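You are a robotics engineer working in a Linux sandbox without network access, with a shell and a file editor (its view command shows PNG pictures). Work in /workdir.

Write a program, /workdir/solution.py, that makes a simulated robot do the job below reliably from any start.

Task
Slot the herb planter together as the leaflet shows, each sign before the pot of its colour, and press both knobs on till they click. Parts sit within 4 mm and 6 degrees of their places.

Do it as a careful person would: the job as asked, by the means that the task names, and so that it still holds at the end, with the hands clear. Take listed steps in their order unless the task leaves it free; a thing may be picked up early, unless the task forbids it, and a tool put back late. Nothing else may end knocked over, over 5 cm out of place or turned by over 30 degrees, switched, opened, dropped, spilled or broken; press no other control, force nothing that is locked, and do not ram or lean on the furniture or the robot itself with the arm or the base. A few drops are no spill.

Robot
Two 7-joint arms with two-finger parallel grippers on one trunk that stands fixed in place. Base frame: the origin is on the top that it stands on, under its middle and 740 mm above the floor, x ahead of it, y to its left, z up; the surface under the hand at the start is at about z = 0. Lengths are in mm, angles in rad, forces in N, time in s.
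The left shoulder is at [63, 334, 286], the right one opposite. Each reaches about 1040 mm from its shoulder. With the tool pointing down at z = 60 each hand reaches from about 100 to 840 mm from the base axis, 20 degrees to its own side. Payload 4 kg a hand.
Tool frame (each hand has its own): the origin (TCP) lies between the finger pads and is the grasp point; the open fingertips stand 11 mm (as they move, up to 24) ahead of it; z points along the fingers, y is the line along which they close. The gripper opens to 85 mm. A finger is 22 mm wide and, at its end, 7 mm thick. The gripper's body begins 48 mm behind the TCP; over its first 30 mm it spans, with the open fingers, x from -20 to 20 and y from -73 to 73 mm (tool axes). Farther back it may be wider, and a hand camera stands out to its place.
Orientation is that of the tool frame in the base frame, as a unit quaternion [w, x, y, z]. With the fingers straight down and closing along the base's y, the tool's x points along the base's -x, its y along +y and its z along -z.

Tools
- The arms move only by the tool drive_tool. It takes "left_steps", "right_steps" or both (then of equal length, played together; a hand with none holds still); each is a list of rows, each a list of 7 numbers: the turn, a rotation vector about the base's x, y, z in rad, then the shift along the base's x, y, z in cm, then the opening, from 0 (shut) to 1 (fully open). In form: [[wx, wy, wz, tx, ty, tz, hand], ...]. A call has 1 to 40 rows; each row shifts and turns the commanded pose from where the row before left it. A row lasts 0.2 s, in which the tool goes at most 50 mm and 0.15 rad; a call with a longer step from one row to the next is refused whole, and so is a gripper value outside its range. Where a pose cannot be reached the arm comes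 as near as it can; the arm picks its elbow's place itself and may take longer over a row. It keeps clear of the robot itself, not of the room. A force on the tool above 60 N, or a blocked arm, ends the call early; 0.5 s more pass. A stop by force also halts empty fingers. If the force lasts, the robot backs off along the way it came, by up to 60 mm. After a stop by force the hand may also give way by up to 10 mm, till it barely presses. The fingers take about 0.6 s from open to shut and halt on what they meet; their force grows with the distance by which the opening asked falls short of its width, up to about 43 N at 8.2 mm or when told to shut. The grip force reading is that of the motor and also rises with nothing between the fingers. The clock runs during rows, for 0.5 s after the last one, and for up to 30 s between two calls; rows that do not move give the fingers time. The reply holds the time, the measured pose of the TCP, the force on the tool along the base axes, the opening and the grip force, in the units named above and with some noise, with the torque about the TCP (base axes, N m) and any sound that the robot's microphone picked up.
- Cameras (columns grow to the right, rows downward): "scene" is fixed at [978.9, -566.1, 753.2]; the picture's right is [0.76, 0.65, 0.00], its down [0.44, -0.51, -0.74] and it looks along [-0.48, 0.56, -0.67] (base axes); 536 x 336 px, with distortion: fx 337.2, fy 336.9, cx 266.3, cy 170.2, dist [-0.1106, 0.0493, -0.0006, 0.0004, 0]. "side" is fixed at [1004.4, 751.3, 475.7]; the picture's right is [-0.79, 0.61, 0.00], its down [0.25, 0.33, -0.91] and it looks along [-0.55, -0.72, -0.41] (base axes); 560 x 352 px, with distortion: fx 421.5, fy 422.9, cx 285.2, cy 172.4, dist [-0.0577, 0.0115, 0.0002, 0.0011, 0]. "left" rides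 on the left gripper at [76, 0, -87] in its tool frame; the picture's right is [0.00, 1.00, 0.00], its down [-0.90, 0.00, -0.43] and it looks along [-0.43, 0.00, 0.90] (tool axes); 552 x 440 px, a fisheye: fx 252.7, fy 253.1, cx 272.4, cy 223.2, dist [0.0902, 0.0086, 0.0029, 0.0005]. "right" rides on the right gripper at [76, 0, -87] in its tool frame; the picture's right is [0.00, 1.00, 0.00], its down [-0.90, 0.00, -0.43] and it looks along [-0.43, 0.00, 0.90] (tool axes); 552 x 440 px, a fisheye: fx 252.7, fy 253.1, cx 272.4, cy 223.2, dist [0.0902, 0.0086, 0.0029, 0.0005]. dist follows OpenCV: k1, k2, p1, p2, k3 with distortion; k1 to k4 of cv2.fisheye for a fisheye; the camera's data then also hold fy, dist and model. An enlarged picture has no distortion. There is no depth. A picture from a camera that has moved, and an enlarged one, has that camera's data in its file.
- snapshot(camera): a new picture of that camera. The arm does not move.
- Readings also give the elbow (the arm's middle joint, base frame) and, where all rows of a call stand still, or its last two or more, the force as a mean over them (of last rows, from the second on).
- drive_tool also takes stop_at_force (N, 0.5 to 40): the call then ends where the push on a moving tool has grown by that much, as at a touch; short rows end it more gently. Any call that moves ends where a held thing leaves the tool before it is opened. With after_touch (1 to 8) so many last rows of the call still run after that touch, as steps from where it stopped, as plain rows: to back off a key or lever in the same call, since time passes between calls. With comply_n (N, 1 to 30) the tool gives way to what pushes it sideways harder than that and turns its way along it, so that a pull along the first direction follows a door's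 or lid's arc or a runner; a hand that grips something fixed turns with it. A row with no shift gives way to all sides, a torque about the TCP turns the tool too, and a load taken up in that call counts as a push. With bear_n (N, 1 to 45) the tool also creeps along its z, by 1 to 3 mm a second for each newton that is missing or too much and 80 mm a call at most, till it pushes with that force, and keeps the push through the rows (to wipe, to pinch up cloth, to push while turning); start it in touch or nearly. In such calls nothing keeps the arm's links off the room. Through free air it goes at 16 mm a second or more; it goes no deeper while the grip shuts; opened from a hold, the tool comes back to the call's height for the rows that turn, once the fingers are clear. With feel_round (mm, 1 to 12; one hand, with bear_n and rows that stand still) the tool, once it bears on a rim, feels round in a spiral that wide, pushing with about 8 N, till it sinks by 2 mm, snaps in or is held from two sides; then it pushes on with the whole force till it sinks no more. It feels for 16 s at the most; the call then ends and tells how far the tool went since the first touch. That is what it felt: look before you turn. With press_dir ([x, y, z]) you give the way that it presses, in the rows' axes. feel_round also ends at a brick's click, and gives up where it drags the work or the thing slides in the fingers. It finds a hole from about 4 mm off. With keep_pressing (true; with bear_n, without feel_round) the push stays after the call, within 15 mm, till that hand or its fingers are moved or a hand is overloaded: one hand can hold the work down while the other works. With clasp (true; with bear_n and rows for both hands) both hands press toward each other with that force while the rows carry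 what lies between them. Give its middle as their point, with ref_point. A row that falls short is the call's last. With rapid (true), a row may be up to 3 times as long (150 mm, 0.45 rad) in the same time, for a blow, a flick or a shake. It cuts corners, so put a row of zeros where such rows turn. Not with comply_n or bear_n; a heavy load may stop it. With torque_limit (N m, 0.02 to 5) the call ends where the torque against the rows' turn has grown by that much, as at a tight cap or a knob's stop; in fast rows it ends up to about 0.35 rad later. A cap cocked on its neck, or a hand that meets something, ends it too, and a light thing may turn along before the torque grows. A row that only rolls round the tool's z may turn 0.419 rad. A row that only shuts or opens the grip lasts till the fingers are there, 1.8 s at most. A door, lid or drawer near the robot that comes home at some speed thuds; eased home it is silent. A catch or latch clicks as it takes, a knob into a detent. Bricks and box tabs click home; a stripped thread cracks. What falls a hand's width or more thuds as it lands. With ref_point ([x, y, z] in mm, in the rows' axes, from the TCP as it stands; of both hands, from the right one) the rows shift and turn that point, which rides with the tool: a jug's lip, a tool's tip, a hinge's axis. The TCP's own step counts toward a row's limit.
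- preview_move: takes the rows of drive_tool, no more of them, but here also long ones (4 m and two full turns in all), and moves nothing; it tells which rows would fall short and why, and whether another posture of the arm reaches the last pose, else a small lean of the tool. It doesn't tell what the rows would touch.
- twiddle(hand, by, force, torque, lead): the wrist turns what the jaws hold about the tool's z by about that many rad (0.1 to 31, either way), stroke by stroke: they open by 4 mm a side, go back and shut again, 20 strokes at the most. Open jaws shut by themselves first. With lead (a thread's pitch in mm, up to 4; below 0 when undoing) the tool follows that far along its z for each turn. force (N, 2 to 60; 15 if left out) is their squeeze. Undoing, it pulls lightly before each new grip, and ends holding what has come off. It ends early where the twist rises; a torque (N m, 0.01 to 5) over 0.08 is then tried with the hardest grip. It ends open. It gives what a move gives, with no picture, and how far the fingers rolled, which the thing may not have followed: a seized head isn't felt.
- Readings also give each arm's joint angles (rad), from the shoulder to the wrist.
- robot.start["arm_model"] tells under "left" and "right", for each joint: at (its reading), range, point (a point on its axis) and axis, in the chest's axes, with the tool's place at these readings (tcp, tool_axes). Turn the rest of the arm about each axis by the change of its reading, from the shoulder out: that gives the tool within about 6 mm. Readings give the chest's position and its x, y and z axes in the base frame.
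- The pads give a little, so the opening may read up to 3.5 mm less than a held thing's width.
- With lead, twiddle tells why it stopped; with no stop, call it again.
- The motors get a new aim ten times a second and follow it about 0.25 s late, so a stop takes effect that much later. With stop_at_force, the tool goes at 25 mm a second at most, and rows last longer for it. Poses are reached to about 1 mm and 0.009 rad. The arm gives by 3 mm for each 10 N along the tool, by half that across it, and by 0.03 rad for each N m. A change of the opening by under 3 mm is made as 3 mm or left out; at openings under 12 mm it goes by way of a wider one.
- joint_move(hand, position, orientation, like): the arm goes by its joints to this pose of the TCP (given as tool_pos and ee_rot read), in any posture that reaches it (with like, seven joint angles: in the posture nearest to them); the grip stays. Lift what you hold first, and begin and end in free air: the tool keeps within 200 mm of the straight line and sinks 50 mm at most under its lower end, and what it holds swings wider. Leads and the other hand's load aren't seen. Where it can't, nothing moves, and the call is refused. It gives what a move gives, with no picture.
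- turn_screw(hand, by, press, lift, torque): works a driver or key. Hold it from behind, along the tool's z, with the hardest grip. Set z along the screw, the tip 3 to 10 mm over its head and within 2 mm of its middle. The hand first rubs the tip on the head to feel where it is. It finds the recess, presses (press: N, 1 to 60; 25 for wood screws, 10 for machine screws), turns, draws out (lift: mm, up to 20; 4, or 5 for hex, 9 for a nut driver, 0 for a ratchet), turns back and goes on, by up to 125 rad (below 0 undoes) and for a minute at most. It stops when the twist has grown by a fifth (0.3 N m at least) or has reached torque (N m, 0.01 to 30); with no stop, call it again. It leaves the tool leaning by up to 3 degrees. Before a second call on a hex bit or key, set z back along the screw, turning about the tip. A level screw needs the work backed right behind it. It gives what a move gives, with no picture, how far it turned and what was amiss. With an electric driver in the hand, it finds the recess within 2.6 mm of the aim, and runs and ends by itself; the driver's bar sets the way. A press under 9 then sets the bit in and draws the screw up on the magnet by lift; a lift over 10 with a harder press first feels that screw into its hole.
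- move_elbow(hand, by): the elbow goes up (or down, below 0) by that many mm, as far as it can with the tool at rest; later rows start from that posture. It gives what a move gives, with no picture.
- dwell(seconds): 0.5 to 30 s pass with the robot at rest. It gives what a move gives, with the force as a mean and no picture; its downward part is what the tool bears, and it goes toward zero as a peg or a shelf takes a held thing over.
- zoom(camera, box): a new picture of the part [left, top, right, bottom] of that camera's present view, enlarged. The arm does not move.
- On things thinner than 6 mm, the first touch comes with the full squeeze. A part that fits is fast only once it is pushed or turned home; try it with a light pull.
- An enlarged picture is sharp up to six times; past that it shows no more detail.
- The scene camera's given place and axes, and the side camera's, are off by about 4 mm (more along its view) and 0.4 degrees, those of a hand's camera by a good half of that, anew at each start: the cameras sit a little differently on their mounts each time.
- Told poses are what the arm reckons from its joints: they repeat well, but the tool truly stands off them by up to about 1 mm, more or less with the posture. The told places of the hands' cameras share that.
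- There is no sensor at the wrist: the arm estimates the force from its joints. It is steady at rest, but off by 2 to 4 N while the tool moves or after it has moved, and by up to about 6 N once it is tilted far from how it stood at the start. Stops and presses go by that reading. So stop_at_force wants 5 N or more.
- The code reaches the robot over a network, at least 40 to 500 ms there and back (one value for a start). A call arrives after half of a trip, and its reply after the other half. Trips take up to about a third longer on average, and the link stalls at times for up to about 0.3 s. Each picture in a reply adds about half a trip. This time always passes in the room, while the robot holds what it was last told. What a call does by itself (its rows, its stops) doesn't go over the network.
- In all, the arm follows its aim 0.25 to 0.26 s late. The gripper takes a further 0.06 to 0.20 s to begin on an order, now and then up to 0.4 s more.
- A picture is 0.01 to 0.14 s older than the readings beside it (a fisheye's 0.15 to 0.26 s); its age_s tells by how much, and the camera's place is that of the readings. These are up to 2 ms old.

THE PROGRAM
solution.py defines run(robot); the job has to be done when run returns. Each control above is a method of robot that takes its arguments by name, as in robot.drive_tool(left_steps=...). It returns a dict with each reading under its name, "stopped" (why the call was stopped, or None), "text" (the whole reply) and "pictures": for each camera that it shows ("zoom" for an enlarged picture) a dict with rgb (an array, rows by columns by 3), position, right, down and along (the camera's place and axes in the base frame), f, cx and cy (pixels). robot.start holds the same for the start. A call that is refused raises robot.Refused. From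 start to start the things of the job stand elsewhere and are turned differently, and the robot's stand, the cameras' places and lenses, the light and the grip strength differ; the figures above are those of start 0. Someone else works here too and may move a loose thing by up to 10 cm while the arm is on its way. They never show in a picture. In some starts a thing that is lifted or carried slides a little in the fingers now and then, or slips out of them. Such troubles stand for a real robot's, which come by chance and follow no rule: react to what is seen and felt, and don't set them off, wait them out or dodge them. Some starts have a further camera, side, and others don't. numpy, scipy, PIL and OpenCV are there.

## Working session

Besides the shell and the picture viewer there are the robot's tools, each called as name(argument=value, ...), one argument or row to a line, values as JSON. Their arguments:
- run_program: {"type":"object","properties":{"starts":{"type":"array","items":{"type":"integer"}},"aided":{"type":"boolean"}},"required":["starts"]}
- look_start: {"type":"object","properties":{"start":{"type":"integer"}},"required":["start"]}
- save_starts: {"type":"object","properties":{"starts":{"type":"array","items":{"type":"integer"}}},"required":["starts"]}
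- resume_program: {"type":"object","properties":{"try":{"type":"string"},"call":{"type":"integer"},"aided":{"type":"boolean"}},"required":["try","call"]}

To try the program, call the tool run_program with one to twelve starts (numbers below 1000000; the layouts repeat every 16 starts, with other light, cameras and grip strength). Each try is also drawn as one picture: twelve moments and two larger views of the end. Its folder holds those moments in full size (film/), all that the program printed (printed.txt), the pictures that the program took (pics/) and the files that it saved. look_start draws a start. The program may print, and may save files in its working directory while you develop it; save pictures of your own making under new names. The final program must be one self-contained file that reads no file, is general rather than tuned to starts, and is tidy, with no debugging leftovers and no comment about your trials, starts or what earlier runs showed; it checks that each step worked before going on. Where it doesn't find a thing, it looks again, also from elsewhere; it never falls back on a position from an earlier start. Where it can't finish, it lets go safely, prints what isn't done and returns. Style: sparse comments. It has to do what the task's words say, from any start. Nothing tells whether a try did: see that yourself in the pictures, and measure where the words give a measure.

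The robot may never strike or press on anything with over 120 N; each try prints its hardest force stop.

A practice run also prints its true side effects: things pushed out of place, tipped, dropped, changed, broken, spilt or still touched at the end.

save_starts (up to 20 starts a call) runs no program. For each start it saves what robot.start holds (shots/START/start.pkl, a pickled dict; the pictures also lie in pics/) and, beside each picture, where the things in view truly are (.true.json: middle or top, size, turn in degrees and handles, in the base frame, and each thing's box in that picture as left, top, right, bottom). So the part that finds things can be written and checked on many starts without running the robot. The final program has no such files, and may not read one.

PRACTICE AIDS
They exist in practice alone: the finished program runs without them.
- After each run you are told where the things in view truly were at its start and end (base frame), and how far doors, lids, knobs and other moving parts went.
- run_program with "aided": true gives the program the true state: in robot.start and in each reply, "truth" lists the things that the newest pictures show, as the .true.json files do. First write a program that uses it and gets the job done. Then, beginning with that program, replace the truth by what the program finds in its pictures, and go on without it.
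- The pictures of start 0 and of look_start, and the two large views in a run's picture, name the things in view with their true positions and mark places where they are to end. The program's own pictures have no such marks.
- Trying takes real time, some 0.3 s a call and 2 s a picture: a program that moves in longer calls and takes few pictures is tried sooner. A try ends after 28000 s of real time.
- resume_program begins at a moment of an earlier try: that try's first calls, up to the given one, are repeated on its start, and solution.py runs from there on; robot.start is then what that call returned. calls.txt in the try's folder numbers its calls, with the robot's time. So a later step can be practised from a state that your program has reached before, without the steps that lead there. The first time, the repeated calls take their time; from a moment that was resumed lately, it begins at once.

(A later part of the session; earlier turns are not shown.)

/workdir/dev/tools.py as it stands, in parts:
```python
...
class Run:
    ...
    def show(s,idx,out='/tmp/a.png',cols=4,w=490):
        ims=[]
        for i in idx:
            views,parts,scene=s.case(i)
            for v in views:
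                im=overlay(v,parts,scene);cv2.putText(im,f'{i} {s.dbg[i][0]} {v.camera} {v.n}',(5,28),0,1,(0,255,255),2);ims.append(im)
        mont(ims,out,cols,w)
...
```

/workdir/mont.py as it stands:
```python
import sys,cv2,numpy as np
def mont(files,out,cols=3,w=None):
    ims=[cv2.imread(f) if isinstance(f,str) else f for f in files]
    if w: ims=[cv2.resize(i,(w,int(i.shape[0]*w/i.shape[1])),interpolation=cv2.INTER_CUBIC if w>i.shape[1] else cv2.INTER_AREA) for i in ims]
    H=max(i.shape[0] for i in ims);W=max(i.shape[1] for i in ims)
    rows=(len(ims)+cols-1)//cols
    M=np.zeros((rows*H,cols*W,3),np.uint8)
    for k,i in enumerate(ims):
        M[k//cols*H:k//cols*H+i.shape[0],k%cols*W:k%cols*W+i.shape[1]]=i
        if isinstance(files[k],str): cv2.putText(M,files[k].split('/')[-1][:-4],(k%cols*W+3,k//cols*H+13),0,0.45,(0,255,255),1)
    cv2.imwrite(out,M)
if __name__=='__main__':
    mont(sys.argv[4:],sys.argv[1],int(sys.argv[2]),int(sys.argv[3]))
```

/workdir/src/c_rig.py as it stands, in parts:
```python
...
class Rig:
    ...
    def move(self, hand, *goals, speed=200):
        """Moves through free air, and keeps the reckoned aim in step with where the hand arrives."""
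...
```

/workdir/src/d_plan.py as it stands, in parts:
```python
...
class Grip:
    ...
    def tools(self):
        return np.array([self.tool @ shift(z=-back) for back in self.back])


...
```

run_program(
  starts=[4,6,7,9,12,13,14,15],
  aided=true,
)

```text
start 4: the program ran to its end; ended at 991 s after 1003 calls; force stops 0; side effects: none; picture: runs/014_start4/film.png
truly, at the start (base frame, mm): planter floor middle [515.0, 5.0, 9.0], turned 114.0 degrees; end panel middle [491.0, 376.0, 81.0], turned 89.0 degrees; side rail middle [504.0, -314.0, 24.0], turned 98.0 degrees; end panel middle [491.0, 424.0, 81.0], turned 89.0 degrees; side rail middle [466.0, -319.0, 24.0], turned 98.0 degrees; planter deck middle [638.0, -295.0, 23.0], turned 98.0 degrees; handle bar middle [547.0, -308.0, 25.0], turned 98.0 degrees; herb pot middle [465.0, 216.0, 37.0], turned 89.0 degrees; basil sign middle [631.0, 210.0, 33.0], turned 89.0 degrees; herb pot middle [466.0, 304.0, 37.0], turned 89.0 degrees; thyme sign middle [618.0, 282.0, 33.0], turned 89.0 degrees; herb pot middle [541.0, 259.0, 37.0], turned 89.0 degrees; sage sign middle [633.0, 354.0, 33.0], turned 89.0 degrees; locking knob middle [682.0, 411.0, 15.0], turned 164.0 degrees; locking knob middle [585.0, 421.0, 15.0], turned 89.0 degrees; rail board middle [579.0, -303.0, 10.0], turned 98.0 degrees
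truly, at the end (base frame, mm): planter floor middle [515.0, 5.0, 9.0], turned 114.0 degrees; end panel middle [560.0, -96.0, 82.0], turned 114.0 degrees; side rail middle [478.0, -12.0, 42.0], turned -66.0 degrees; end panel middle [471.0, 105.0, 82.0], turned 114.0 degrees; side rail middle [553.0, 22.0, 42.0], turned -66.0 degrees; planter deck middle [515.0, 5.0, 63.0], turned 114.0 degrees; handle bar middle [515.0, 5.0, 143.0], turned -66.0 degrees; herb pot middle [537.0, -59.0, 49.0], turned 33.0 degrees; basil sign middle [571.0, -45.0, 63.0], turned -67.0 degrees; herb pot middle [511.0, 2.0, 49.0], turned 63.0 degrees; thyme sign middle [544.0, 18.0, 63.0], turned 114.0 degrees; herb pot middle [483.0, 65.0, 49.0], turned 69.0 degrees; sage sign middle [516.0, 80.0, 63.0], turned 114.0 degrees; locking knob middle [471.0, 105.0, 156.0], turned 137.0 degrees; locking knob middle [560.0, -95.0, 156.0], turned 22.0 degrees; pot board middle [556.0, 314.0, 14.0], turned 89.0 degrees
TEST DROP rail 89 [ 501. -275.  108.] opening 0.0
rail: the right hand was stopped: test drop
TEST DROP green pot 211 [490. 127. 243.] opening 0.0
green pot: the left hand was stopped: test drop
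TEST DROP orange pot 42 [466. 300. 111.] opening 0.0
orange pot: the left hand was stopped: test drop
TEST DROP purple pot 32 [543. 260. 104.] opening 0.0
purple pot: the left hand was stopped: test drop
TEST DROP green sign 133 [615. 123. 128.] opening 0.0
green sign: the left hand was stopped: test drop
TEST DROP purple sign 108 [610. 293. 114.] opening 0.0
purple sign: the left hand was stopped: test drop
TEST DROP bar 149 [ 537. -214.  139.] opening 0.0
bar: the right hand was stopped: test drop
TEST DROP knob 153 [577. 311. 104.] opening 0.0
knob: the left hand was stopped: test drop
The planter is assembled and both knobs have clicked.
real 1502 s cpu 215 s

start 6: the program ran to its end; ended at 430 s after 641 calls; force stops 0; side effects: none; picture: runs/014_start6/film.png
truly, at the start (base frame, mm): planter floor middle [593.0, 12.0, 9.0], turned 93.0 degrees; end panel middle [489.0, 390.0, 81.0], turned 82.0 degrees; side rail middle [488.0, -285.0, 24.0], turned 91.0 degrees; end panel middle [496.0, 437.0, 81.0], turned 82.0 degrees; side rail middle [450.0, -285.0, 24.0], turned 91.0 degrees; planter deck middle [623.0, -282.0, 23.0], turned 91.0 degrees; handle bar middle [531.0, -284.0, 25.0], turned 91.0 degrees; herb pot middle [442.0, 235.0, 37.0], turned 82.0 degrees; basil sign middle [606.0, 207.0, 33.0], turned 82.0 degrees; herb pot middle [455.0, 322.0, 37.0], turned 82.0 degrees; thyme sign middle [602.0, 280.0, 33.0], turned 82.0 degrees; herb pot middle [524.0, 267.0, 37.0], turned 82.0 degrees; sage sign middle [627.0, 349.0, 33.0], turned 82.0 degrees; locking knob middle [683.0, 299.0, 12.0], turned 126.0 degrees; locking knob middle [572.0, 430.0, 15.0], turned 178.0 degrees; planter leaflet middle [228.0, -3.0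, 133.0], turned 96.0 degrees
truly, at the end (base frame, mm): planter floor middle [592.0, 12.0, 9.0], turned 93.0 degrees; end panel middle [598.0, -98.0, 82.0], turned 93.0 degrees; side rail middle [473.0, -280.0, 21.0], turned 91.0 degrees; end panel middle [587.0, 122.0, 82.0], turned 93.0 degrees; side rail middle [451.0, -285.0, 24.0], turned 91.0 degrees; planter deck middle [624.0, -282.0, 23.0], turned 91.0 degrees; handle bar middle [532.0, -284.0, 25.0], turned 91.0 degrees; herb pot middle [442.0, 235.0, 37.0], turned 82.0 degrees; basil sign middle [606.0, 207.0, 33.0], turned 82.0 degrees; herb pot middle [455.0, 322.0, 37.0], turned 82.0 degrees; thyme sign middle [602.0, 280.0, 33.0], turned 82.0 degrees; herb pot middle [524.0, 267.0, 37.0], turned 82.0 degrees; sage sign middle [627.0, 349.0, 33.0], turned 82.0 degrees; locking knob middle [683.0, 299.0, 12.0], turned 126.0 degrees; locking knob middle [572.0, 430.0, 15.0], turned 178.0 degrees; pot board middle [545.0, 318.0, 14.0], turned 82.0 degrees
TEST DROP panel 127 [517. 362. 201.] opening 0.0
panel: the left hand was stopped: test drop
TEST DROP rail 41 [ 491. -280.   76.] opening 0.0
rail: the right hand was stopped: test drop
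rail: there is no way to take the rail
rail: there is no way to take the rail
rail: there is no way to take the rail
rail: there is no way to take the rail
rail: there is no way to take the rail
rail: there is no way to take the rail
rail: there is no way to take the rail
rail: there is no way to take the rail
rail: there is no way to take the rail
rail: there is no way to take the rail
rail: there is no way to take the rail
Stopping: the rail could not be put in
Not done: rail, rail, deck, green pot, orange pot, purple pot, green sign, orange sign, purple sign, bar, knob, knob
real 837 s cpu 154 s

start 7: the program ran to its end; ended at 904 s after 841 calls; force stops 0; side effects: none; picture: runs/014_start7/film.png
truly, at the start (base frame, mm): planter floor middle [567.0, 9.0, 9.0], turned 103.0 degrees; end panel middle [487.0, 369.0, 81.0], turned 91.0 degrees; side rail middle [475.0, -303.0, 24.0], turned 98.0 degrees; end panel middle [486.0, 417.0, 81.0], turned 91.0 degrees; side rail middle [438.0, -308.0, 24.0], turned 98.0 degrees; planter deck middle [609.0, -285.0, 23.0], turned 98.0 degrees; handle bar middle [518.0, -298.0, 25.0], turned 98.0 degrees; herb pot middle [466.0, 209.0, 37.0], turned 91.0 degrees; basil sign middle [633.0, 208.0, 33.0], turned 91.0 degrees; herb pot middle [465.0, 297.0, 37.0], turned 91.0 degrees; thyme sign middle [617.0, 280.0, 33.0], turned 91.0 degrees; herb pot middle [542.0, 254.0, 37.0], turned 91.0 degrees; sage sign middle [630.0, 352.0, 33.0], turned 91.0 degrees; locking knob middle [657.0, 437.0, 15.0], turned 12.0 degrees; locking knob middle [510.0, 461.0, 9.0], turned 176.0 degrees; pot board middle [554.0, 309.0, 14.0], turned 91.0 degrees
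truly, at the end (base frame, mm): planter floor middle [567.0, 10.0, 9.0], turned 103.0 degrees; end panel middle [592.0, -97.0, 82.0], turned 103.0 degrees; side rail middle [527.0, 0.0, 42.0], turned -77.0 degrees; end panel middle [543.0, 117.0, 82.0], turned 103.0 degrees; side rail middle [607.0, 19.0, 42.0], turned -77.0 degrees; planter deck middle [567.0, 9.0, 63.0], turned 103.0 degrees; handle bar middle [567.0, 10.0, 143.0], turned 103.0 degrees; herb pot middle [576.0, -58.0, 49.0], turned 58.0 degrees; basil sign middle [612.0, -50.0, 63.0], turned 103.0 degrees; herb pot middle [561.0, 8.0, 49.0], turned 42.0 degrees; thyme sign middle [597.0, 16.0, 63.0], turned 103.0 degrees; herb pot middle [546.0, 75.0, 49.0], turned 44.0 degrees; sage sign middle [583.0, 83.0, 63.0], turned 103.0 degrees; locking knob middle [543.0, 117.0, 156.0], turned -27.0 degrees; locking knob middle [592.0, -97.0, 156.0], turned 47.0 degrees; pot board middle [554.0, 309.0, 14.0], turned 91.0 degrees
TEST DROP deck 81 [ 609. -302.  114.] opening 0.0
deck: the right hand was stopped: test drop
TEST DROP purple pot 18 [543. 255.  92.] opening 0.0
purple pot: the left hand was stopped: test drop
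TEST DROP bar 241 [ 545. -132.  194.] opening 0.0
bar: the right hand was stopped: test drop
TEST DROP knob 32 [658. 437.  65.] opening 0.0
knob: the left hand was stopped: test drop
The planter is assembled and both knobs have clicked.
real 1384 s cpu 209 s

start 9: the program ran to its end; ended at 712 s after 756 calls; force stops 0; side effects: none; picture: runs/014_start9/film.png
truly, at the start (base frame, mm): planter floor middle [574.0, -7.0, 9.0], turned 72.0 degrees; end panel middle [494.0, 365.0, 81.0], turned 90.0 degrees; side rail middle [481.0, -304.0, 24.0], turned 84.0 degrees; end panel middle [494.0, 413.0, 81.0], turned 90.0 degrees; side rail middle [443.0, -300.0, 24.0], turned 84.0 degrees; planter deck middle [616.0, -318.0, 23.0], turned 84.0 degrees; handle bar middle [524.0, -309.0, 25.0], turned 84.0 degrees; herb pot middle [472.0, 205.0, 37.0], turned 90.0 degrees; basil sign middle [638.0, 202.0, 33.0], turned 90.0 degrees; herb pot middle [471.0, 293.0, 37.0], turned 90.0 degrees; thyme sign middle [623.0, 274.0, 33.0], turned 90.0 degrees; herb pot middle [547.0, 249.0, 37.0], turned 90.0 degrees; sage sign middle [637.0, 346.0, 33.0], turned 90.0 degrees; locking knob middle [601.0, 399.0, 15.0], turned -9.0 degrees; locking knob middle [563.0, 459.0, 9.0], turned -99.0 degrees; planter leaflet middle [249.0, -50.0, 133.0], turned 75.0 degrees
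truly, at the end (base frame, mm): planter floor middle [574.0, -8.0, 9.0], turned 71.0 degrees; end panel middle [539.0, -112.0, 82.0], turned 71.0 degrees; side rail middle [535.0, 5.0, 42.0], turned 72.0 degrees; end panel middle [609.0, 97.0, 82.0], turned 71.0 degrees; side rail middle [613.0, -21.0, 42.0], turned 72.0 degrees; planter deck middle [574.0, -7.0, 63.0], turned 71.0 degrees; handle bar middle [523.0, -309.0, 25.0], turned 84.0 degrees; herb pot middle [547.0, -70.0, 49.0], turned 22.0 degrees; basil sign middle [673.0, 57.0, 3.0], turned 125.0 degrees; herb pot middle [569.0, -5.0, 49.0], turned 40.0 degrees; thyme sign middle [646.0, 266.0, 33.0], turned 87.0 degrees; herb pot middle [590.0, 59.0, 49.0], turned 13.0 degrees; sage sign middle [663.0, 338.0, 33.0], turned 87.0 degrees; locking knob middle [667.0, 369.0, 17.0], turned 91.0 degrees; locking knob middle [563.0, 459.0, 9.0], turned -99.0 degrees; rail board middle [555.0, -312.0, 10.0], turned 84.0 degrees
TEST DROP panel 113 [498. 313. 219.] opening 0.0
panel: the left hand was stopped: test drop
TEST DROP deck 60 [ 602. -334.   88.] opening 0.0
deck: the right hand was stopped: test drop
TEST DROP green sign 216 [628.  91. 233.] opening 0.0
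green sign: the left hand was stopped: test drop
green sign: there is no way to take the green sign
green sign: there is no way to take the green sign
green sign: there is no way to take the green sign
green sign: there is no way to take the green sign
green sign: there is no way to take the green sign
green sign: there is no way to take the green sign
green sign: there is no way to take the green sign
green sign: there is no way to take the green sign
green sign: there is no way to take the green sign
green sign: there is no way to take the green sign
green sign: there is no way to take the green sign
Stopping: the green sign could not be put in
Not done: green sign, orange sign, purple sign, bar, knob, knob
real 1151 s cpu 171 s

start 12: the program ran to its end; ended at 612 s after 746 calls; force stops 0; side effects: none; picture: runs/014_start12/film.png
truly, at the start (base frame, mm): planter floor middle [413.0, 30.0, 9.0], turned 93.0 degrees; end panel middle [384.0, 383.0, 81.0], turned 86.0 degrees; side rail middle [381.0, -257.0, 24.0], turned 89.0 degrees; end panel middle [387.0, 431.0, 81.0], turned 86.0 degrees; side rail middle [343.0, -256.0, 24.0], turned 89.0 degrees; planter deck middle [516.0, -259.0, 23.0], turned 89.0 degrees; handle bar middle [424.0, -258.0, 25.0], turned 89.0 degrees; herb pot middle [350.0, 225.0, 37.0], turned 86.0 degrees; basil sign middle [515.0, 210.0, 33.0], turned 86.0 degrees; herb pot middle [355.0, 312.0, 37.0], turned 86.0 degrees; thyme sign middle [506.0, 282.0, 33.0], turned 86.0 degrees; herb pot middle [428.0, 263.0, 37.0], turned 86.0 degrees; sage sign middle [525.0, 353.0, 33.0], turned 86.0 degrees; locking knob middle [550.0, 430.0, 15.0], turned 14.0 degrees; locking knob middle [466.0, 376.0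, 15.0], turned 162.0 degrees; planter leaflet middle [174.0, -46.0, 133.0], turned 91.0 degrees
truly, at the end (base frame, mm): planter floor middle [412.0, 30.0, 9.0], turned 93.0 degrees; end panel middle [419.0, -80.0, 82.0], turned 93.0 degrees; side rail middle [381.0, -257.0, 24.0], turned 89.0 degrees; end panel middle [511.0, 208.0, 74.0], turned 89.0 degrees; side rail middle [343.0, -256.0, 24.0], turned 89.0 degrees; planter deck middle [516.0, -259.0, 23.0], turned 89.0 degrees; handle bar middle [424.0, -258.0, 25.0], turned 89.0 degrees; herb pot middle [350.0, 225.0, 37.0], turned 86.0 degrees; basil sign middle [515.0, 210.0, 33.0], turned 86.0 degrees; herb pot middle [355.0, 312.0, 37.0], turned 86.0 degrees; thyme sign middle [506.0, 282.0, 33.0], turned 86.0 degrees; herb pot middle [428.0, 263.0, 37.0], turned 86.0 degrees; sage sign middle [524.0, 353.0, 33.0], turned 86.0 degrees; locking knob middle [550.0, 430.0, 15.0], turned 14.0 degrees; locking knob middle [466.0, 376.0, 15.0], turned 162.0 degrees; pot board middle [446.0, 316.0, 14.0], turned 86.0 degrees
TEST DROP panel 271 [403. 211. 204.] opening 0.0
panel: the left hand was stopped: test drop
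panel: the panel is not where it was
panel: the panel is not where it was
panel: the panel is not where it was
panel: the panel is not where it was
panel: the panel is not where it was
panel: the panel is not where it was
panel: the panel is not where it was
panel: the panel is not where it was
panel: the panel is not where it was
panel: the panel is not where it was
panel: the panel is not where it was
Stopping: the panel could not be put in
Not done: panel, rail, rail, deck, green pot, orange pot, purple pot, green sign, orange sign, purple sign, bar, knob, knob
real 1019 s cpu 188 s

start 13: the program ran to its end; ended at 1375 s after 1400 calls; force stops 0; side effects: none; picture: runs/014_start13/film.png
truly, at the start (base frame, mm): planter floor middle [565.0, 30.0, 9.0], turned 93.0 degrees; end panel middle [426.0, 388.0, 81.0], turned 89.0 degrees; side rail middle [431.0, -272.0, 24.0], turned 88.0 degrees; end panel middle [427.0, 436.0, 81.0], turned 89.0 degrees; side rail middle [393.0, -271.0, 24.0], turned 88.0 degrees; planter deck middle [567.0, -276.0, 23.0], turned 88.0 degrees; handle bar middle [474.0, -273.0, 25.0], turned 88.0 degrees; herb pot middle [401.0, 228.0, 37.0], turned 89.0 degrees; basil sign middle [567.0, 222.0, 33.0], turned 89.0 degrees; herb pot middle [401.0, 316.0, 37.0], turned 89.0 degrees; thyme sign middle [553.0, 294.0, 33.0], turned 89.0 degrees; herb pot middle [477.0, 271.0, 37.0], turned 89.0 degrees; sage sign middle [568.0, 366.0, 33.0], turned 89.0 degrees; locking knob middle [552.0, 435.0, 15.0], turned -133.0 degrees; locking knob middle [640.0, 458.0, 9.0], turned -26.0 degrees; planter leaflet middle [183.0, -24.0, 133.0], turned 91.0 degrees
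truly, at the end (base frame, mm): planter floor middle [565.0, 30.0, 9.0], turned 93.0 degrees; end panel middle [571.0, -80.0, 82.0], turned 93.0 degrees; side rail middle [524.0, 28.0, 42.0], turned 93.0 degrees; end panel middle [559.0, 140.0, 82.0], turned 93.0 degrees; side rail middle [606.0, 32.0, 42.0], turned 93.0 degrees; planter deck middle [565.0, 30.0, 63.0], turned 93.0 degrees; handle bar middle [480.0, -255.0, 25.0], turned 88.0 degrees; herb pot middle [562.0, -39.0, 49.0], turned 93.0 degrees; basil sign middle [600.0, -37.0, 63.0], turned 93.0 degrees; herb pot middle [559.0, 29.0, 49.0], turned -3.0 degrees; thyme sign middle [596.0, 32.0, 63.0], turned 93.0 degrees; herb pot middle [555.0, 97.0, 49.0], turned 48.0 degrees; sage sign middle [593.0, 99.0, 63.0], turned 93.0 degrees; locking knob middle [551.0, 435.0, 15.0], turned -133.0 degrees; locking knob middle [640.0, 458.0, 9.0], turned -26.0 degrees; pot board middle [491.0, 325.0, 14.0], turned 89.0 degrees
TEST DROP panel 187 [463. 267. 218.] opening 6.0
panel: the left hand was stopped: test drop
panel: the left hand did not get where it was sent
panel: the left hand did not get where it was sent
panel: the left hand did not get where it was sent
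panel: the left hand did not get where it was sent
panel: the left hand did not get where it was sent
panel: the left hand did not get where it was sent
panel: the left hand did not get where it was sent
panel: the left hand did not get where it was sent
panel: the left hand did not get where it was sent
TEST DROP panel 26 [425. 436. 147.] opening 6.0
panel: the left hand was stopped: test drop
TEST DROP deck 18 [ 560. -311.   52.] opening 0.0
deck: the right hand was stopped: test drop
TEST DROP green pot 110 [435. 171. 129.] opening 0.0
green pot: the left hand was stopped: test drop
TEST DROP orange pot 187 [455. 219. 170.] opening 0.0
orange pot: the left hand was stopped: test drop
TEST DROP bar 58 [ 480. -256.   85.] opening 0.0
bar: the right hand was stopped: test drop
bar: the bar is not where it was
bar: the bar is not where it was
bar: the bar is not where it was
bar: the bar is not where it was
bar: the bar is not where it was
bar: the bar is not where it was
bar: the bar is not where it was
bar: the bar is not where it was
bar: the bar is not where it was
bar: the bar is not where it was
bar: the bar is not where it was
Stopping: the bar could not be put in
Not done: bar, knob, knob
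real 2010 s cpu 267 s

start 14: the program ran to its end; ended at 607 s after 682 calls; force stops 0; side effects: none; picture: runs/014_start14/film.png
truly, at the start (base frame, mm): planter floor middle [495.0, 16.0, 9.0], turned 119.0 degrees; end panel middle [440.0, 379.0, 81.0], turned 91.0 degrees; side rail middle [444.0, -281.0, 24.0], turned 84.0 degrees; end panel middle [440.0, 427.0, 81.0], turned 91.0 degrees; side rail middle [407.0, -277.0, 24.0], turned 84.0 degrees; planter deck middle [579.0, -294.0, 23.0], turned 84.0 degrees; handle bar middle [487.0, -285.0, 25.0], turned 84.0 degrees; herb pot middle [418.0, 218.0, 37.0], turned 91.0 degrees; basil sign middle [584.0, 216.0, 33.0], turned 91.0 degrees; herb pot middle [417.0, 306.0, 37.0], turned 91.0 degrees; thyme sign middle [569.0, 288.0, 33.0], turned 91.0 degrees; herb pot middle [494.0, 263.0, 37.0], turned 91.0 degrees; sage sign middle [583.0, 360.0, 33.0], turned 91.0 degrees; locking knob middle [632.0, 456.0, 12.0], turned -37.0 degrees; locking knob middle [536.0, 393.0, 15.0], turned -138.0 degrees; pot board middle [507.0, 317.0, 14.0], turned 91.0 degrees
truly, at the end (base frame, mm): planter floor middle [495.0, 16.0, 9.0], turned 119.0 degrees; end panel middle [548.0, -80.0, 82.0], turned 119.0 degrees; side rail middle [459.0, -3.0, 42.0], turned 119.0 degrees; end panel middle [441.0, 113.0, 82.0], turned 119.0 degrees; side rail middle [530.0, 36.0, 42.0], turned 119.0 degrees; planter deck middle [494.0, 16.0, 63.0], turned 119.0 degrees; handle bar middle [485.0, -284.0, 25.0], turned 84.0 degrees; herb pot middle [522.0, -47.0, 49.0], turned 74.0 degrees; basil sign middle [554.0, -28.0, 63.0], turned 119.0 degrees; herb pot middle [489.0, 13.0, 49.0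], turned 67.0 degrees; thyme sign middle [521.0, 31.0, 63.0], turned 119.0 degrees; herb pot middle [456.0, 72.0, 49.0], turned 74.0 degrees; sage sign middle [510.0, 162.0, 3.0], turned 126.0 degrees; locking knob middle [632.0, 456.0, 12.0], turned -37.0 degrees; locking knob middle [536.0, 393.0, 15.0], turned -138.0 degrees; pot board middle [506.0, 317.0, 14.0], turned 91.0 degrees
TEST DROP orange pot 35 [417. 306. 106.] opening 0.0
orange pot: the left hand was stopped: test drop
TEST DROP purple sign 251 [518. 164. 150.] opening 0.0
purple sign: the left hand was stopped: test drop
purple sign: there is no way to take the purple sign
purple sign: there is no way to take the purple sign
purple sign: there is no way to take the purple sign
purple sign: there is no way to take the purple sign
purple sign: there is no way to take the purple sign
purple sign: there is no way to take the purple sign
purple sign: there is no way to take the purple sign
purple sign: there is no way to take the purple sign
purple sign: there is no way to take the purple sign
purple sign: there is no way to take the purple sign
purple sign: there is no way to take the purple sign
Stopping: the purple sign could not be put in
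Not done: purple sign, bar, knob, knob
real 1026 s cpu 161 s

start 15: the program ran to its end; ended at 316 s after 345 calls; force stops 0; side effects: none; picture: runs/014_start15/film.png
truly, at the start (base frame, mm): planter floor middle [492.0, 5.0, 9.0], turned 96.0 degrees; end panel middle [484.0, 377.0, 81.0], turned 92.0 degrees; side rail middle [503.0, -292.0, 24.0], turned 93.0 degrees; end panel middle [482.0, 425.0, 81.0], turned 92.0 degrees; side rail middle [465.0, -294.0, 24.0], turned 93.0 degrees; planter deck middle [638.0, -284.0, 23.0], turned 93.0 degrees; handle bar middle [546.0, -289.0, 25.0], turned 93.0 degrees; herb pot middle [467.0, 216.0, 37.0], turned 92.0 degrees; basil sign middle [633.0, 219.0, 33.0], turned 92.0 degrees; herb pot middle [463.0, 304.0, 37.0], turned 92.0 degrees; thyme sign middle [616.0, 291.0, 33.0], turned 92.0 degrees; herb pot middle [541.0, 263.0, 37.0], turned 92.0 degrees; sage sign middle [627.0, 363.0, 33.0], turned 92.0 degrees; locking knob middle [652.0, 391.0, 15.0], turned -173.0 degrees; locking knob middle [652.0, 452.0, 15.0], turned -129.0 degrees; pot board middle [552.0, 318.0, 14.0], turned 92.0 degrees
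truly, at the end (base frame, mm): planter floor middle [492.0, 2.0, 9.0], turned 96.0 degrees; end panel middle [500.0, -80.0, 83.0], turned 96.0 degrees; side rail middle [418.0, -435.0, 107.0], turned 6.0 degrees; end panel middle [526.0, -464.0, 51.0], turned 9.0 degrees; side rail middle [466.0, -294.0, 24.0], turned 93.0 degrees; planter deck middle [639.0, -284.0, 23.0], turned 93.0 degrees; handle bar middle [547.0, -289.0, 25.0], turned 93.0 degrees; herb pot middle [462.0, 175.0, 30.0], turned -164.0 degrees; basil sign middle [633.0, 219.0, 33.0], turned 92.0 degrees; herb pot middle [463.0, 304.0, 37.0], turned 92.0 degrees; thyme sign middle [616.0, 291.0, 33.0], turned 92.0 degrees; herb pot middle [541.0, 263.0, 37.0], turned 92.0 degrees; sage sign middle [627.0, 363.0, 33.0], turned 92.0 degrees; locking knob middle [652.0, 391.0, 15.0], turned -173.0 degrees; locking knob middle [652.0, 452.0, 15.0], turned -129.0 degrees; pot board middle [552.0, 318.0, 14.0], turned 92.0 degrees
TEST DROP panel 39 [481. 423. 160.] opening 6.0
panel: the left hand was stopped: test drop
panel: the left hand did not get where it was sent
panel: the left hand did not get where it was sent
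rail: the planter is not where it was
Stopping: the floor was not found
Not done: panel, panel, rail, rail, deck, green pot, orange pot, purple pot, green sign, orange sign, purple sign, bar, knob, knob
real 600 s cpu 89 s
```

```bash
cd /workdir; grep -n -A32 "TEST DROP" runs/014_start15/out.txt | cut -c1-170 | head -70; echo; grep -n -A14 "TEST DROP panel 187" runs/014_start13/out.txt | cut -c1-170
```

```text
43:91 PRINT TEST DROP panel 39 [481. 423. 160.] opening 6.0
44-91 PRINT panel: the left hand was stopped: test drop
45-91 == panel 116.2
46-97   [15] review 0.74 err [ 0.56 -0.13  0.04] yaw -0.0 tilt 0.1/0 cpu 26
47-100   [16] review 0.7 err [ 0.55 -0.3   0.  ] yaw 0.4 tilt 0.0/0 cpu 26
48-103   [17] review 0.68 err [ 0.11 -0.43 -0.5 ] yaw -0.1 tilt 0.0/0 cpu 27
49-106     choose rail [0.74 0.68 0.68]
50-106   [18] confirm rail 0.74 err [0.1  0.42 0.33] yaw -0.1 tilt 0.4/0 cpu 28
51-109     choose rail [0.67 0.64 0.64]
52-109   [19] confirm rail 0.67 err [0.26 0.58 0.28] yaw -0.1 tilt 0.5/0 cpu 29
53-112     choose deck [0.7  0.67]
54-112   [20] confirm deck 0.7 err [ 0.19 -0.57  0.2 ] yaw -0.1 tilt 0.1/0 cpu 29
55-115     choose green pot [0.76 0.73]
56-115   [21] confirm green pot 0.76 err [ 0.57 -0.49  0.38] yaw 0.0 tilt 0.4/0 cpu 30
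57-118     choose orange pot [0.73 0.69]
58-118   [22] confirm orange pot 0.73 err [ 0.04 -0.67  0.41] yaw 0.0 tilt 0.5/0 cpu 31
59-121     choose purple pot [0.74 0.68 0.67]
60-121   [23] confirm purple pot 0.74 err [ 0.38 -0.58  0.51] yaw 0.0 tilt 0.5/0 cpu 31
61-124     choose green sign [0.92 0.9 ]
62-124   [24] confirm green sign 0.92 err [-0.54 -0.75 -0.63] yaw 0.4 tilt 0.1/0 cpu 32
63-126     choose orange sign [0.88 0.86]
64-126   [25] confirm orange sign 0.88 err [-0.45 -1.39 -0.75] yaw 0.4 tilt 0.2/0 cpu 32
65-128     choose purple sign [0.75 0.72]
66-128   [26] confirm purple sign 0.75 err [-0.57 -0.75 -0.88] yaw 0.4 tilt 0.2/0 cpu 33
67-131     choose bar [0.82 0.72 0.72]
68-131   [27] confirm bar 0.82 err [ 0.09 -0.14 -0.07] yaw -0.1 tilt 1.0/0 cpu 33
69-133   missed [1.49 1.18 5.92] [ 0.02 -0.    0.  ] [ 0.6  4.5 11.1]
70-134   missed [ 1.69 -2.02  5.52] [ 0.   -0.01  0.  ] [ 1.7  2.9 20.3]
71-135   missed [ 1.39 -1.62  5.02] [-0.01 -0.01 -0.  ] [ 1.3  2.2 29.1]
72-135 PRINT panel: the left hand did not get where it was sent
73-135 == panel 140.5
74-138   missed [ -5.    2.2 -15.1] [-0.01  0.02  0.  ] [0.9 0.1 0.2]
75-142   [28] review 0.73 err [ 0.49 -0.48  0.04] yaw -0.1 tilt 0.1/0 cpu 34

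26:61 PRINT TEST DROP panel 187 [463. 267. 218.] opening 6.0
27-61 PRINT panel: the left hand was stopped: test drop
28-61 == panel 94.2
29-67   [8] review 0.88 err [-0.17 -0.13  0.  ] yaw -0.1 tilt 0.0/0 cpu 21
30-70   [9] review 0.7 err [ 0.38 -0.12 -0.  ] yaw 0.4 tilt 0.0/0 cpu 22
31-73   [10] review 0.68 err [-0.   -0.73 -0.5 ] yaw 0.4 tilt 0.0/0 cpu 22
32-75     choose panel [0.88 0.85]
33-75   [11] confirm panel 0.88 err [-0.15 -0.34 -0.16] yaw 0.4 tilt 0.1/0 cpu 23
34-78     choose rail [0.64 0.6  0.61]
35-78   [12] confirm rail 0.64 err [-0.15 -1.29 -0.52] yaw 0.5 tilt 0.2/0 cpu 24
36-81     choose rail [0.66 0.64]
37-81   [13] confirm rail 0.66 err [-0.13 -1.13 -0.5 ] yaw 0.4 tilt 0.3/0 cpu 24
38-84     choose deck [0.75 0.72]
39-84   [14] confirm deck 0.75 err [-0.63 -0.24  0.14] yaw 0.5 tilt 0.1/0 cpu 25
40-87     choose green pot [0.76 0.73]
```

```bash
cd /workdir && cat > dev/o.sh <<'E'
#!/bin/bash
# o.sh RUN.START FROM TO : short log between two call numbers
r=${1%.*}; s=${1#*.}
awk -v a=$2 -v b=$3 '$1>=a && $1<=b' /workdir/runs/$(printf %03d $r)_start$s/out.txt | grep -v "choose" | grep -vE "(confirm .*|review) 0\.[5-9]" | sed 's/ cpu [0-9]*$//; s/  */ /g' | cut -c1-150
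E
chmod +x dev/o.sh; dev/o.sh 14.15 130 300 | head -50; echo; dev/o.sh 14.13 60 260 | head -30; cat dev/log.py
```

```text
133 missed [1.49 1.18 5.92] [ 0.02 -0. 0. ] [ 0.6 4.5 11.1]
134 missed [ 1.69 -2.02 5.52] [ 0. -0.01 0. ] [ 1.7 2.9 20.3]
135 missed [ 1.39 -1.62 5.02] [-0.01 -0.01 -0. ] [ 1.3 2.2 29.1]
135 PRINT panel: the left hand did not get where it was sent
135 == panel 140.5
138 missed [ -5. 2.2 -15.1] [-0.01 0.02 0. ] [0.9 0.1 0.2]
160 [34] confirm green pot 0.03 err [ 6.15 40.54 7.38] yaw 0.0 tilt 0.4/93
179 [41] loose green pot 0.68 err [ 1.49 -1.13 -0.48] yaw 0.0 tilt 92.1/93
184 missed [ 0.79 -1.29 10.92] [ 0. -0. -0.01] [-1. 2.8 21.6]
185 missed [ 0.79 -0.89 7.72] [ 0.01 -0.01 0. ] [-3.7 2.5 35.6]
186 missed [ 1.69 3.11 -6.48] [0. 0. 0.] [-0.1 5.6 25.8]
186 PRINT panel: the left hand did not get where it was sent
186 == panel 170.4
189 missed [ -3.5 -1.5 -12.8] [-0.01 0.02 0. ] [ 1.4 -0.1 0.2]
193 [43] review 0.48 err [ 2.96 -22.93 -2.96] yaw -0.0 tilt 0.1/19
233 [56] held panel 0.79 err [ 0.87 -0.37 1.09] yaw -0.3 tilt 0.7/1
233 [57] gauge panel [0.59 0.67 0.84 0.85 0.79] err [ 0.01 -0.44 0.34] yaw -0.4 tilt 0.7/1
238 [58] held panel 0.84 err [ 0.15 -0.4 0.27] yaw -0.3 tilt 0.2/0
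238 [59] gauge panel [0.58 0.78 0.9 0.86 0.81] err [-0.04 -0.39 -0.07] yaw -0.3 tilt 0.2/0
238 lined up 0 [0.47 0.24]
239 in True early 0.0 short -0.0 tilt 0.0 [-1.4 1.4 8.4]
247 [60] seated panel [ 0.79 -0.45 -0.24 0.63 -0.12 -0.07 -0.17] err [ 0.43 -0.29 0.43] yaw -0.2 tilt 0.0/0
247 == rail 206.0
250 grasp right 0.15 6 22 tip [0. 0. 9.] z [ 0. 0. -1.] yaw 93.0
257 grip 6.0 [-2. -0.7 1. ]
261 [62] held rail 0.79 err [1.03 0.63 2.35] yaw -0.2 tilt 0.7/0
268 [63] held rail 0.85 err [ 1. -0.06 0.77] yaw 0.1 tilt 0.3/0
268 [64] gauge rail [0.57 0.71 0.17 0.75 0.88 0.88] err [0.93 0.19 0.07] yaw 0.0 tilt 0.3/0
274 [65] held rail 0.82 err [ 0.65 -0.53 0.6 ] yaw 0.0 tilt 0.3/0
274 [66] gauge rail [0.58 0.69 0.34 0.77 0.83 0.88] err [ 0.65 -0.25 -0. ] yaw 0.0 tilt 0.2/0
276 lined up 2 [0.41 0.48]
277 in False early 0.0 short 11.5 tilt 0.2 [-0.6 -0.2 0.2]
284 [67] held rail 0.71 err [ 0.93 -0.23 1.41] yaw -0.2 tilt 5.7/6
284 [68] gauge rail [0.39 0.68 0.34 0.73 0.77 0.59] err [ 1.04 -0.26 0.8 ] yaw -0.1 tilt 5.7/6
284 PRINT rail: the planter is not where it was
284 == rail 245.2
290 [69] review 0.32 err [-18.26 193.2 0.03] yaw -0.0 tilt 1.7/23
293 [70] group floor 0.29 
296 [71] group floor 0.3 
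299 [72] group floor 0.21 

61 PRINT TEST DROP panel 187 [463. 267. 218.] opening 6.0
61 PRINT panel: the left hand was stopped: test drop
61 == panel 94.2
105 missed [-0.74 -0.38 4.37] [ 0.01 -0. 0. ] [-2.3 2. 7.1]
106 missed [-0.44 -1.48 4.27] [-0.01 -0.01 0. ] [-3.3 1.4 12. ]
107 missed [ 0.56 -1.28 4.37] [-0.01 0. -0.01] [-3.4 0.9 16.7]
107 PRINT panel: the left hand did not get where it was sent
107 == panel 126.8
110 missed [ 0. 2.3 -13.1] [0.01 0.01 0.01] [0. 0.4 0.7]
152 missed [-0.41 -1.05 3.97] [ 0. -0. 0.] [-2.1 2.2 8.7]
153 missed [ 0.29 -0.95 4.17] [-0. -0. 0.] [-3.5 2. 13.5]
154 missed [-0.01 -1.25 3.97] [-0.01 -0.01 -0. ] [-4.3 1.6 17.7]
154 PRINT panel: the left hand did not get where it was sent
154 == panel 164.1
157 missed [ -0.5 2.6 -12.1] [0.01 0.01 0. ] [-0.1 0. 1. ]
199 missed [-0.07 -0.93 4.17] [ 0. -0. -0.] [-1. 2.9 7.1]
200 missed [-0.07 -0.93 4.17] [-0. -0. -0.] [-2. 2.6 12.2]
201 missed [ 0.03 -0.93 4.07] [-0.01 -0.01 -0. ] [-2. 2.1 16.1]
201 PRINT panel: the left hand did not get where it was sent
201 == panel 201.4
204 missed [ -1.2 1.8 -11.9] [0.01 0.01 0. ] [-0.4 -0.3 0.4]
246 missed [ 0.06 -0.89 3.77] [-0. -0. 0.] [-2.1 2.6 6.4]
247 missed [ 0.06 -1.29 3.67] [-0. -0. 0.] [-2.7 2.4 11.2]
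248 missed [ 0.16 -1.09 3.67] [-0.01 -0. -0. ] [-3.6 1.9 16. ]
248 PRINT panel: the left hand did not get where it was sent
248 == panel 239.3
251 missed [ -0.7 2.8 -12.4] [0.01 0.01 0. ] [-0.4 0.2 0.7]
# usage: log.py RUN FROM TO hand truth-index
exec(open('/workdir/dev/tools.py').read())
r=Run(sys.argv[1]);h=sys.argv[4];i=int(sys.argv[5]) if len(sys.argv)>5 else None
for n,name,k,s in r.log[int(sys.argv[2]):int(sys.argv[3])+1]:
    if name in('zoom','preview_move'):continue
    t=s['truth'][i] if i is not None and 'truth' in s else None
    print(n,len(k.get(h+'_steps',[])),s['t'],s[h+'_tool_pos'],round(heading(r.tool(n,h))),'F',s[h+'_wrist_force'],s[h+'_opening'],t and (t['centre'],t['yaw'],t['tilt']),(s['stopped'] or '')[:70],s[h+'_joint angles'] if len(sys.argv)>6 else '')
```

View /workdir/runs/014_start15/film.png

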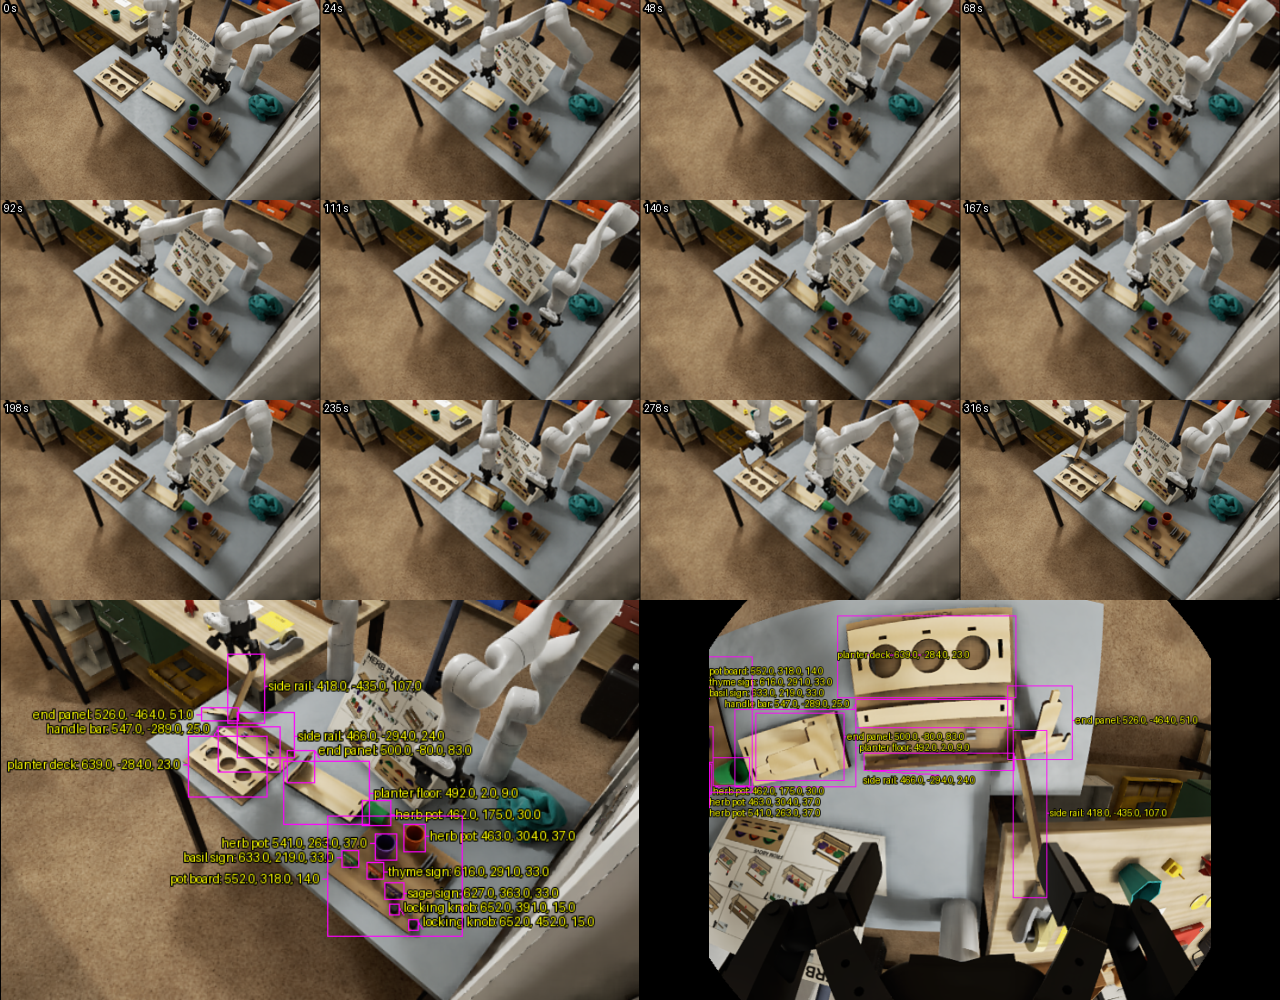

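```bash
cd /workdir
n=$(grep "TEST DROP bar" runs/014_start13/out.txt | cut -d' ' -f1); awk -v a=$n '$1>=a && $1<=a+75' runs/014_start13/out.txt | grep -v review | sed 's/ cpu [0-9]*$//; s/  */ /g' | cut -c1-150 | head -16; echo;  n=$(grep "TEST DROP panel" runs/014_start12/out.txt | cut -d' ' -f1); awk -v a=$n '$1>=a && $1<=a+130' runs/014_start12/out.txt | grep -E "panel|grasp" | sed 's/ cpu [0-9]*$//; s/  */ /g' | cut -c1-150 | head -20
```

```text
1134 PRINT TEST DROP bar 58 [ 480. -256. 85.] opening 0.0
1134 PRINT bar: the right hand was stopped: test drop
1134 == bar 1125.3
1150 choose bar [0.04 0.41 0.42]
1150 [287] confirm bar 0.42 err [ 7.8 2.48 35.7 ] yaw 0.4 tilt 14.1/0
1151 grasp right 0.39 26 42 tip [ 0. 0. -6.5] z [ 0. 0. -1.] yaw 88.0
1155 choose bar [0.15 0.21 0.31]
1155 [288] confirm bar 0.31 err [ 7.8 2.48 35.7 ] yaw 0.4 tilt 14.1/0
1155 PRINT bar: the bar is not where it was
1155 == bar 1145.2
1171 choose bar [0.44 0.41 0.42]
1171 [292] confirm bar 0.44 err [ 7.23 2.41 34.06] yaw 0.4 tilt 13.9/0
1172 grasp right 0.39 26 42 tip [ 0. 0. -6.5] z [ 0. 0. -1.] yaw 88.0
1176 choose bar [0.16 0.31 0.22]
1176 [293] confirm bar 0.31 err [ 7.23 2.41 34.06] yaw 0.4 tilt 13.9/0
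1176 PRINT bar: the bar is not where it was

91 PRINT TEST DROP panel 271 [403. 211. 204.] opening 0.0
91 PRINT panel: the left hand was stopped: test drop
91 == panel 129.7
107 choose panel [0.03 0.01 0.01]
107 [18] confirm panel 0.03 err [-107.98 2.46 88.77] yaw 2.4 tilt 0.0/71
138 choose panel [0.12 0.04 0.09 0.03]
138 [29] loose panel 0.12 err [-11.27 -3.02 -2.16] yaw 5.8 tilt 72.0/71
141 choose panel [0.1 0.02 0.04 0.01]
141 [30] loose panel 0.1 err [-157.9 209.91 67.15] yaw 89.7 tilt 78.4/0
144 choose panel [ 0.02 0. -0.03 -0.03]
144 [31] loose panel 0.02 err [189.66 -89.7 -62.27] yaw 0.8 tilt 77.1/71
147 choose panel [0.37 0.42 0.14 0.15]
147 [32] loose panel 0.42 err [-153.75 47.61 44.2 ] yaw 87.0 tilt 46.7/0
150 choose panel [0.42 0.14 0.17]
150 [33] confirm panel 0.42 err [-153.25 46.26 44.82] yaw 87.2 tilt 46.6/0
151 grasp left 1.49 6 22 tip [ 0. 0. 92.] z [ 0. 0. -1.] yaw -87.0
155 choose panel [0.22 0.14 0.2 ]
155 [34] confirm panel 0.22 err [-153.25 46.26 44.82] yaw 87.2 tilt 46.6/0
155 PRINT panel: the panel is not where it was
155 == panel 174.0
```

```bash
cd /workdir && cat > /tmp/t.py <<'E'
exec(open('dev/tools.py').read())
Run('14.12').show([29,33],'/tmp/b.png',cols=6,w=330)
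Run('14.13').show([287,288],'/tmp/c.png',cols=6,w=330)
a,b=cv2.imread('/tmp/b.png'),cv2.imread('/tmp/c.png');cv2.imwrite('/tmp/a.png',np.vstack([a,b]))
E
python3 /tmp/t.py
```

```text
(no output)
```

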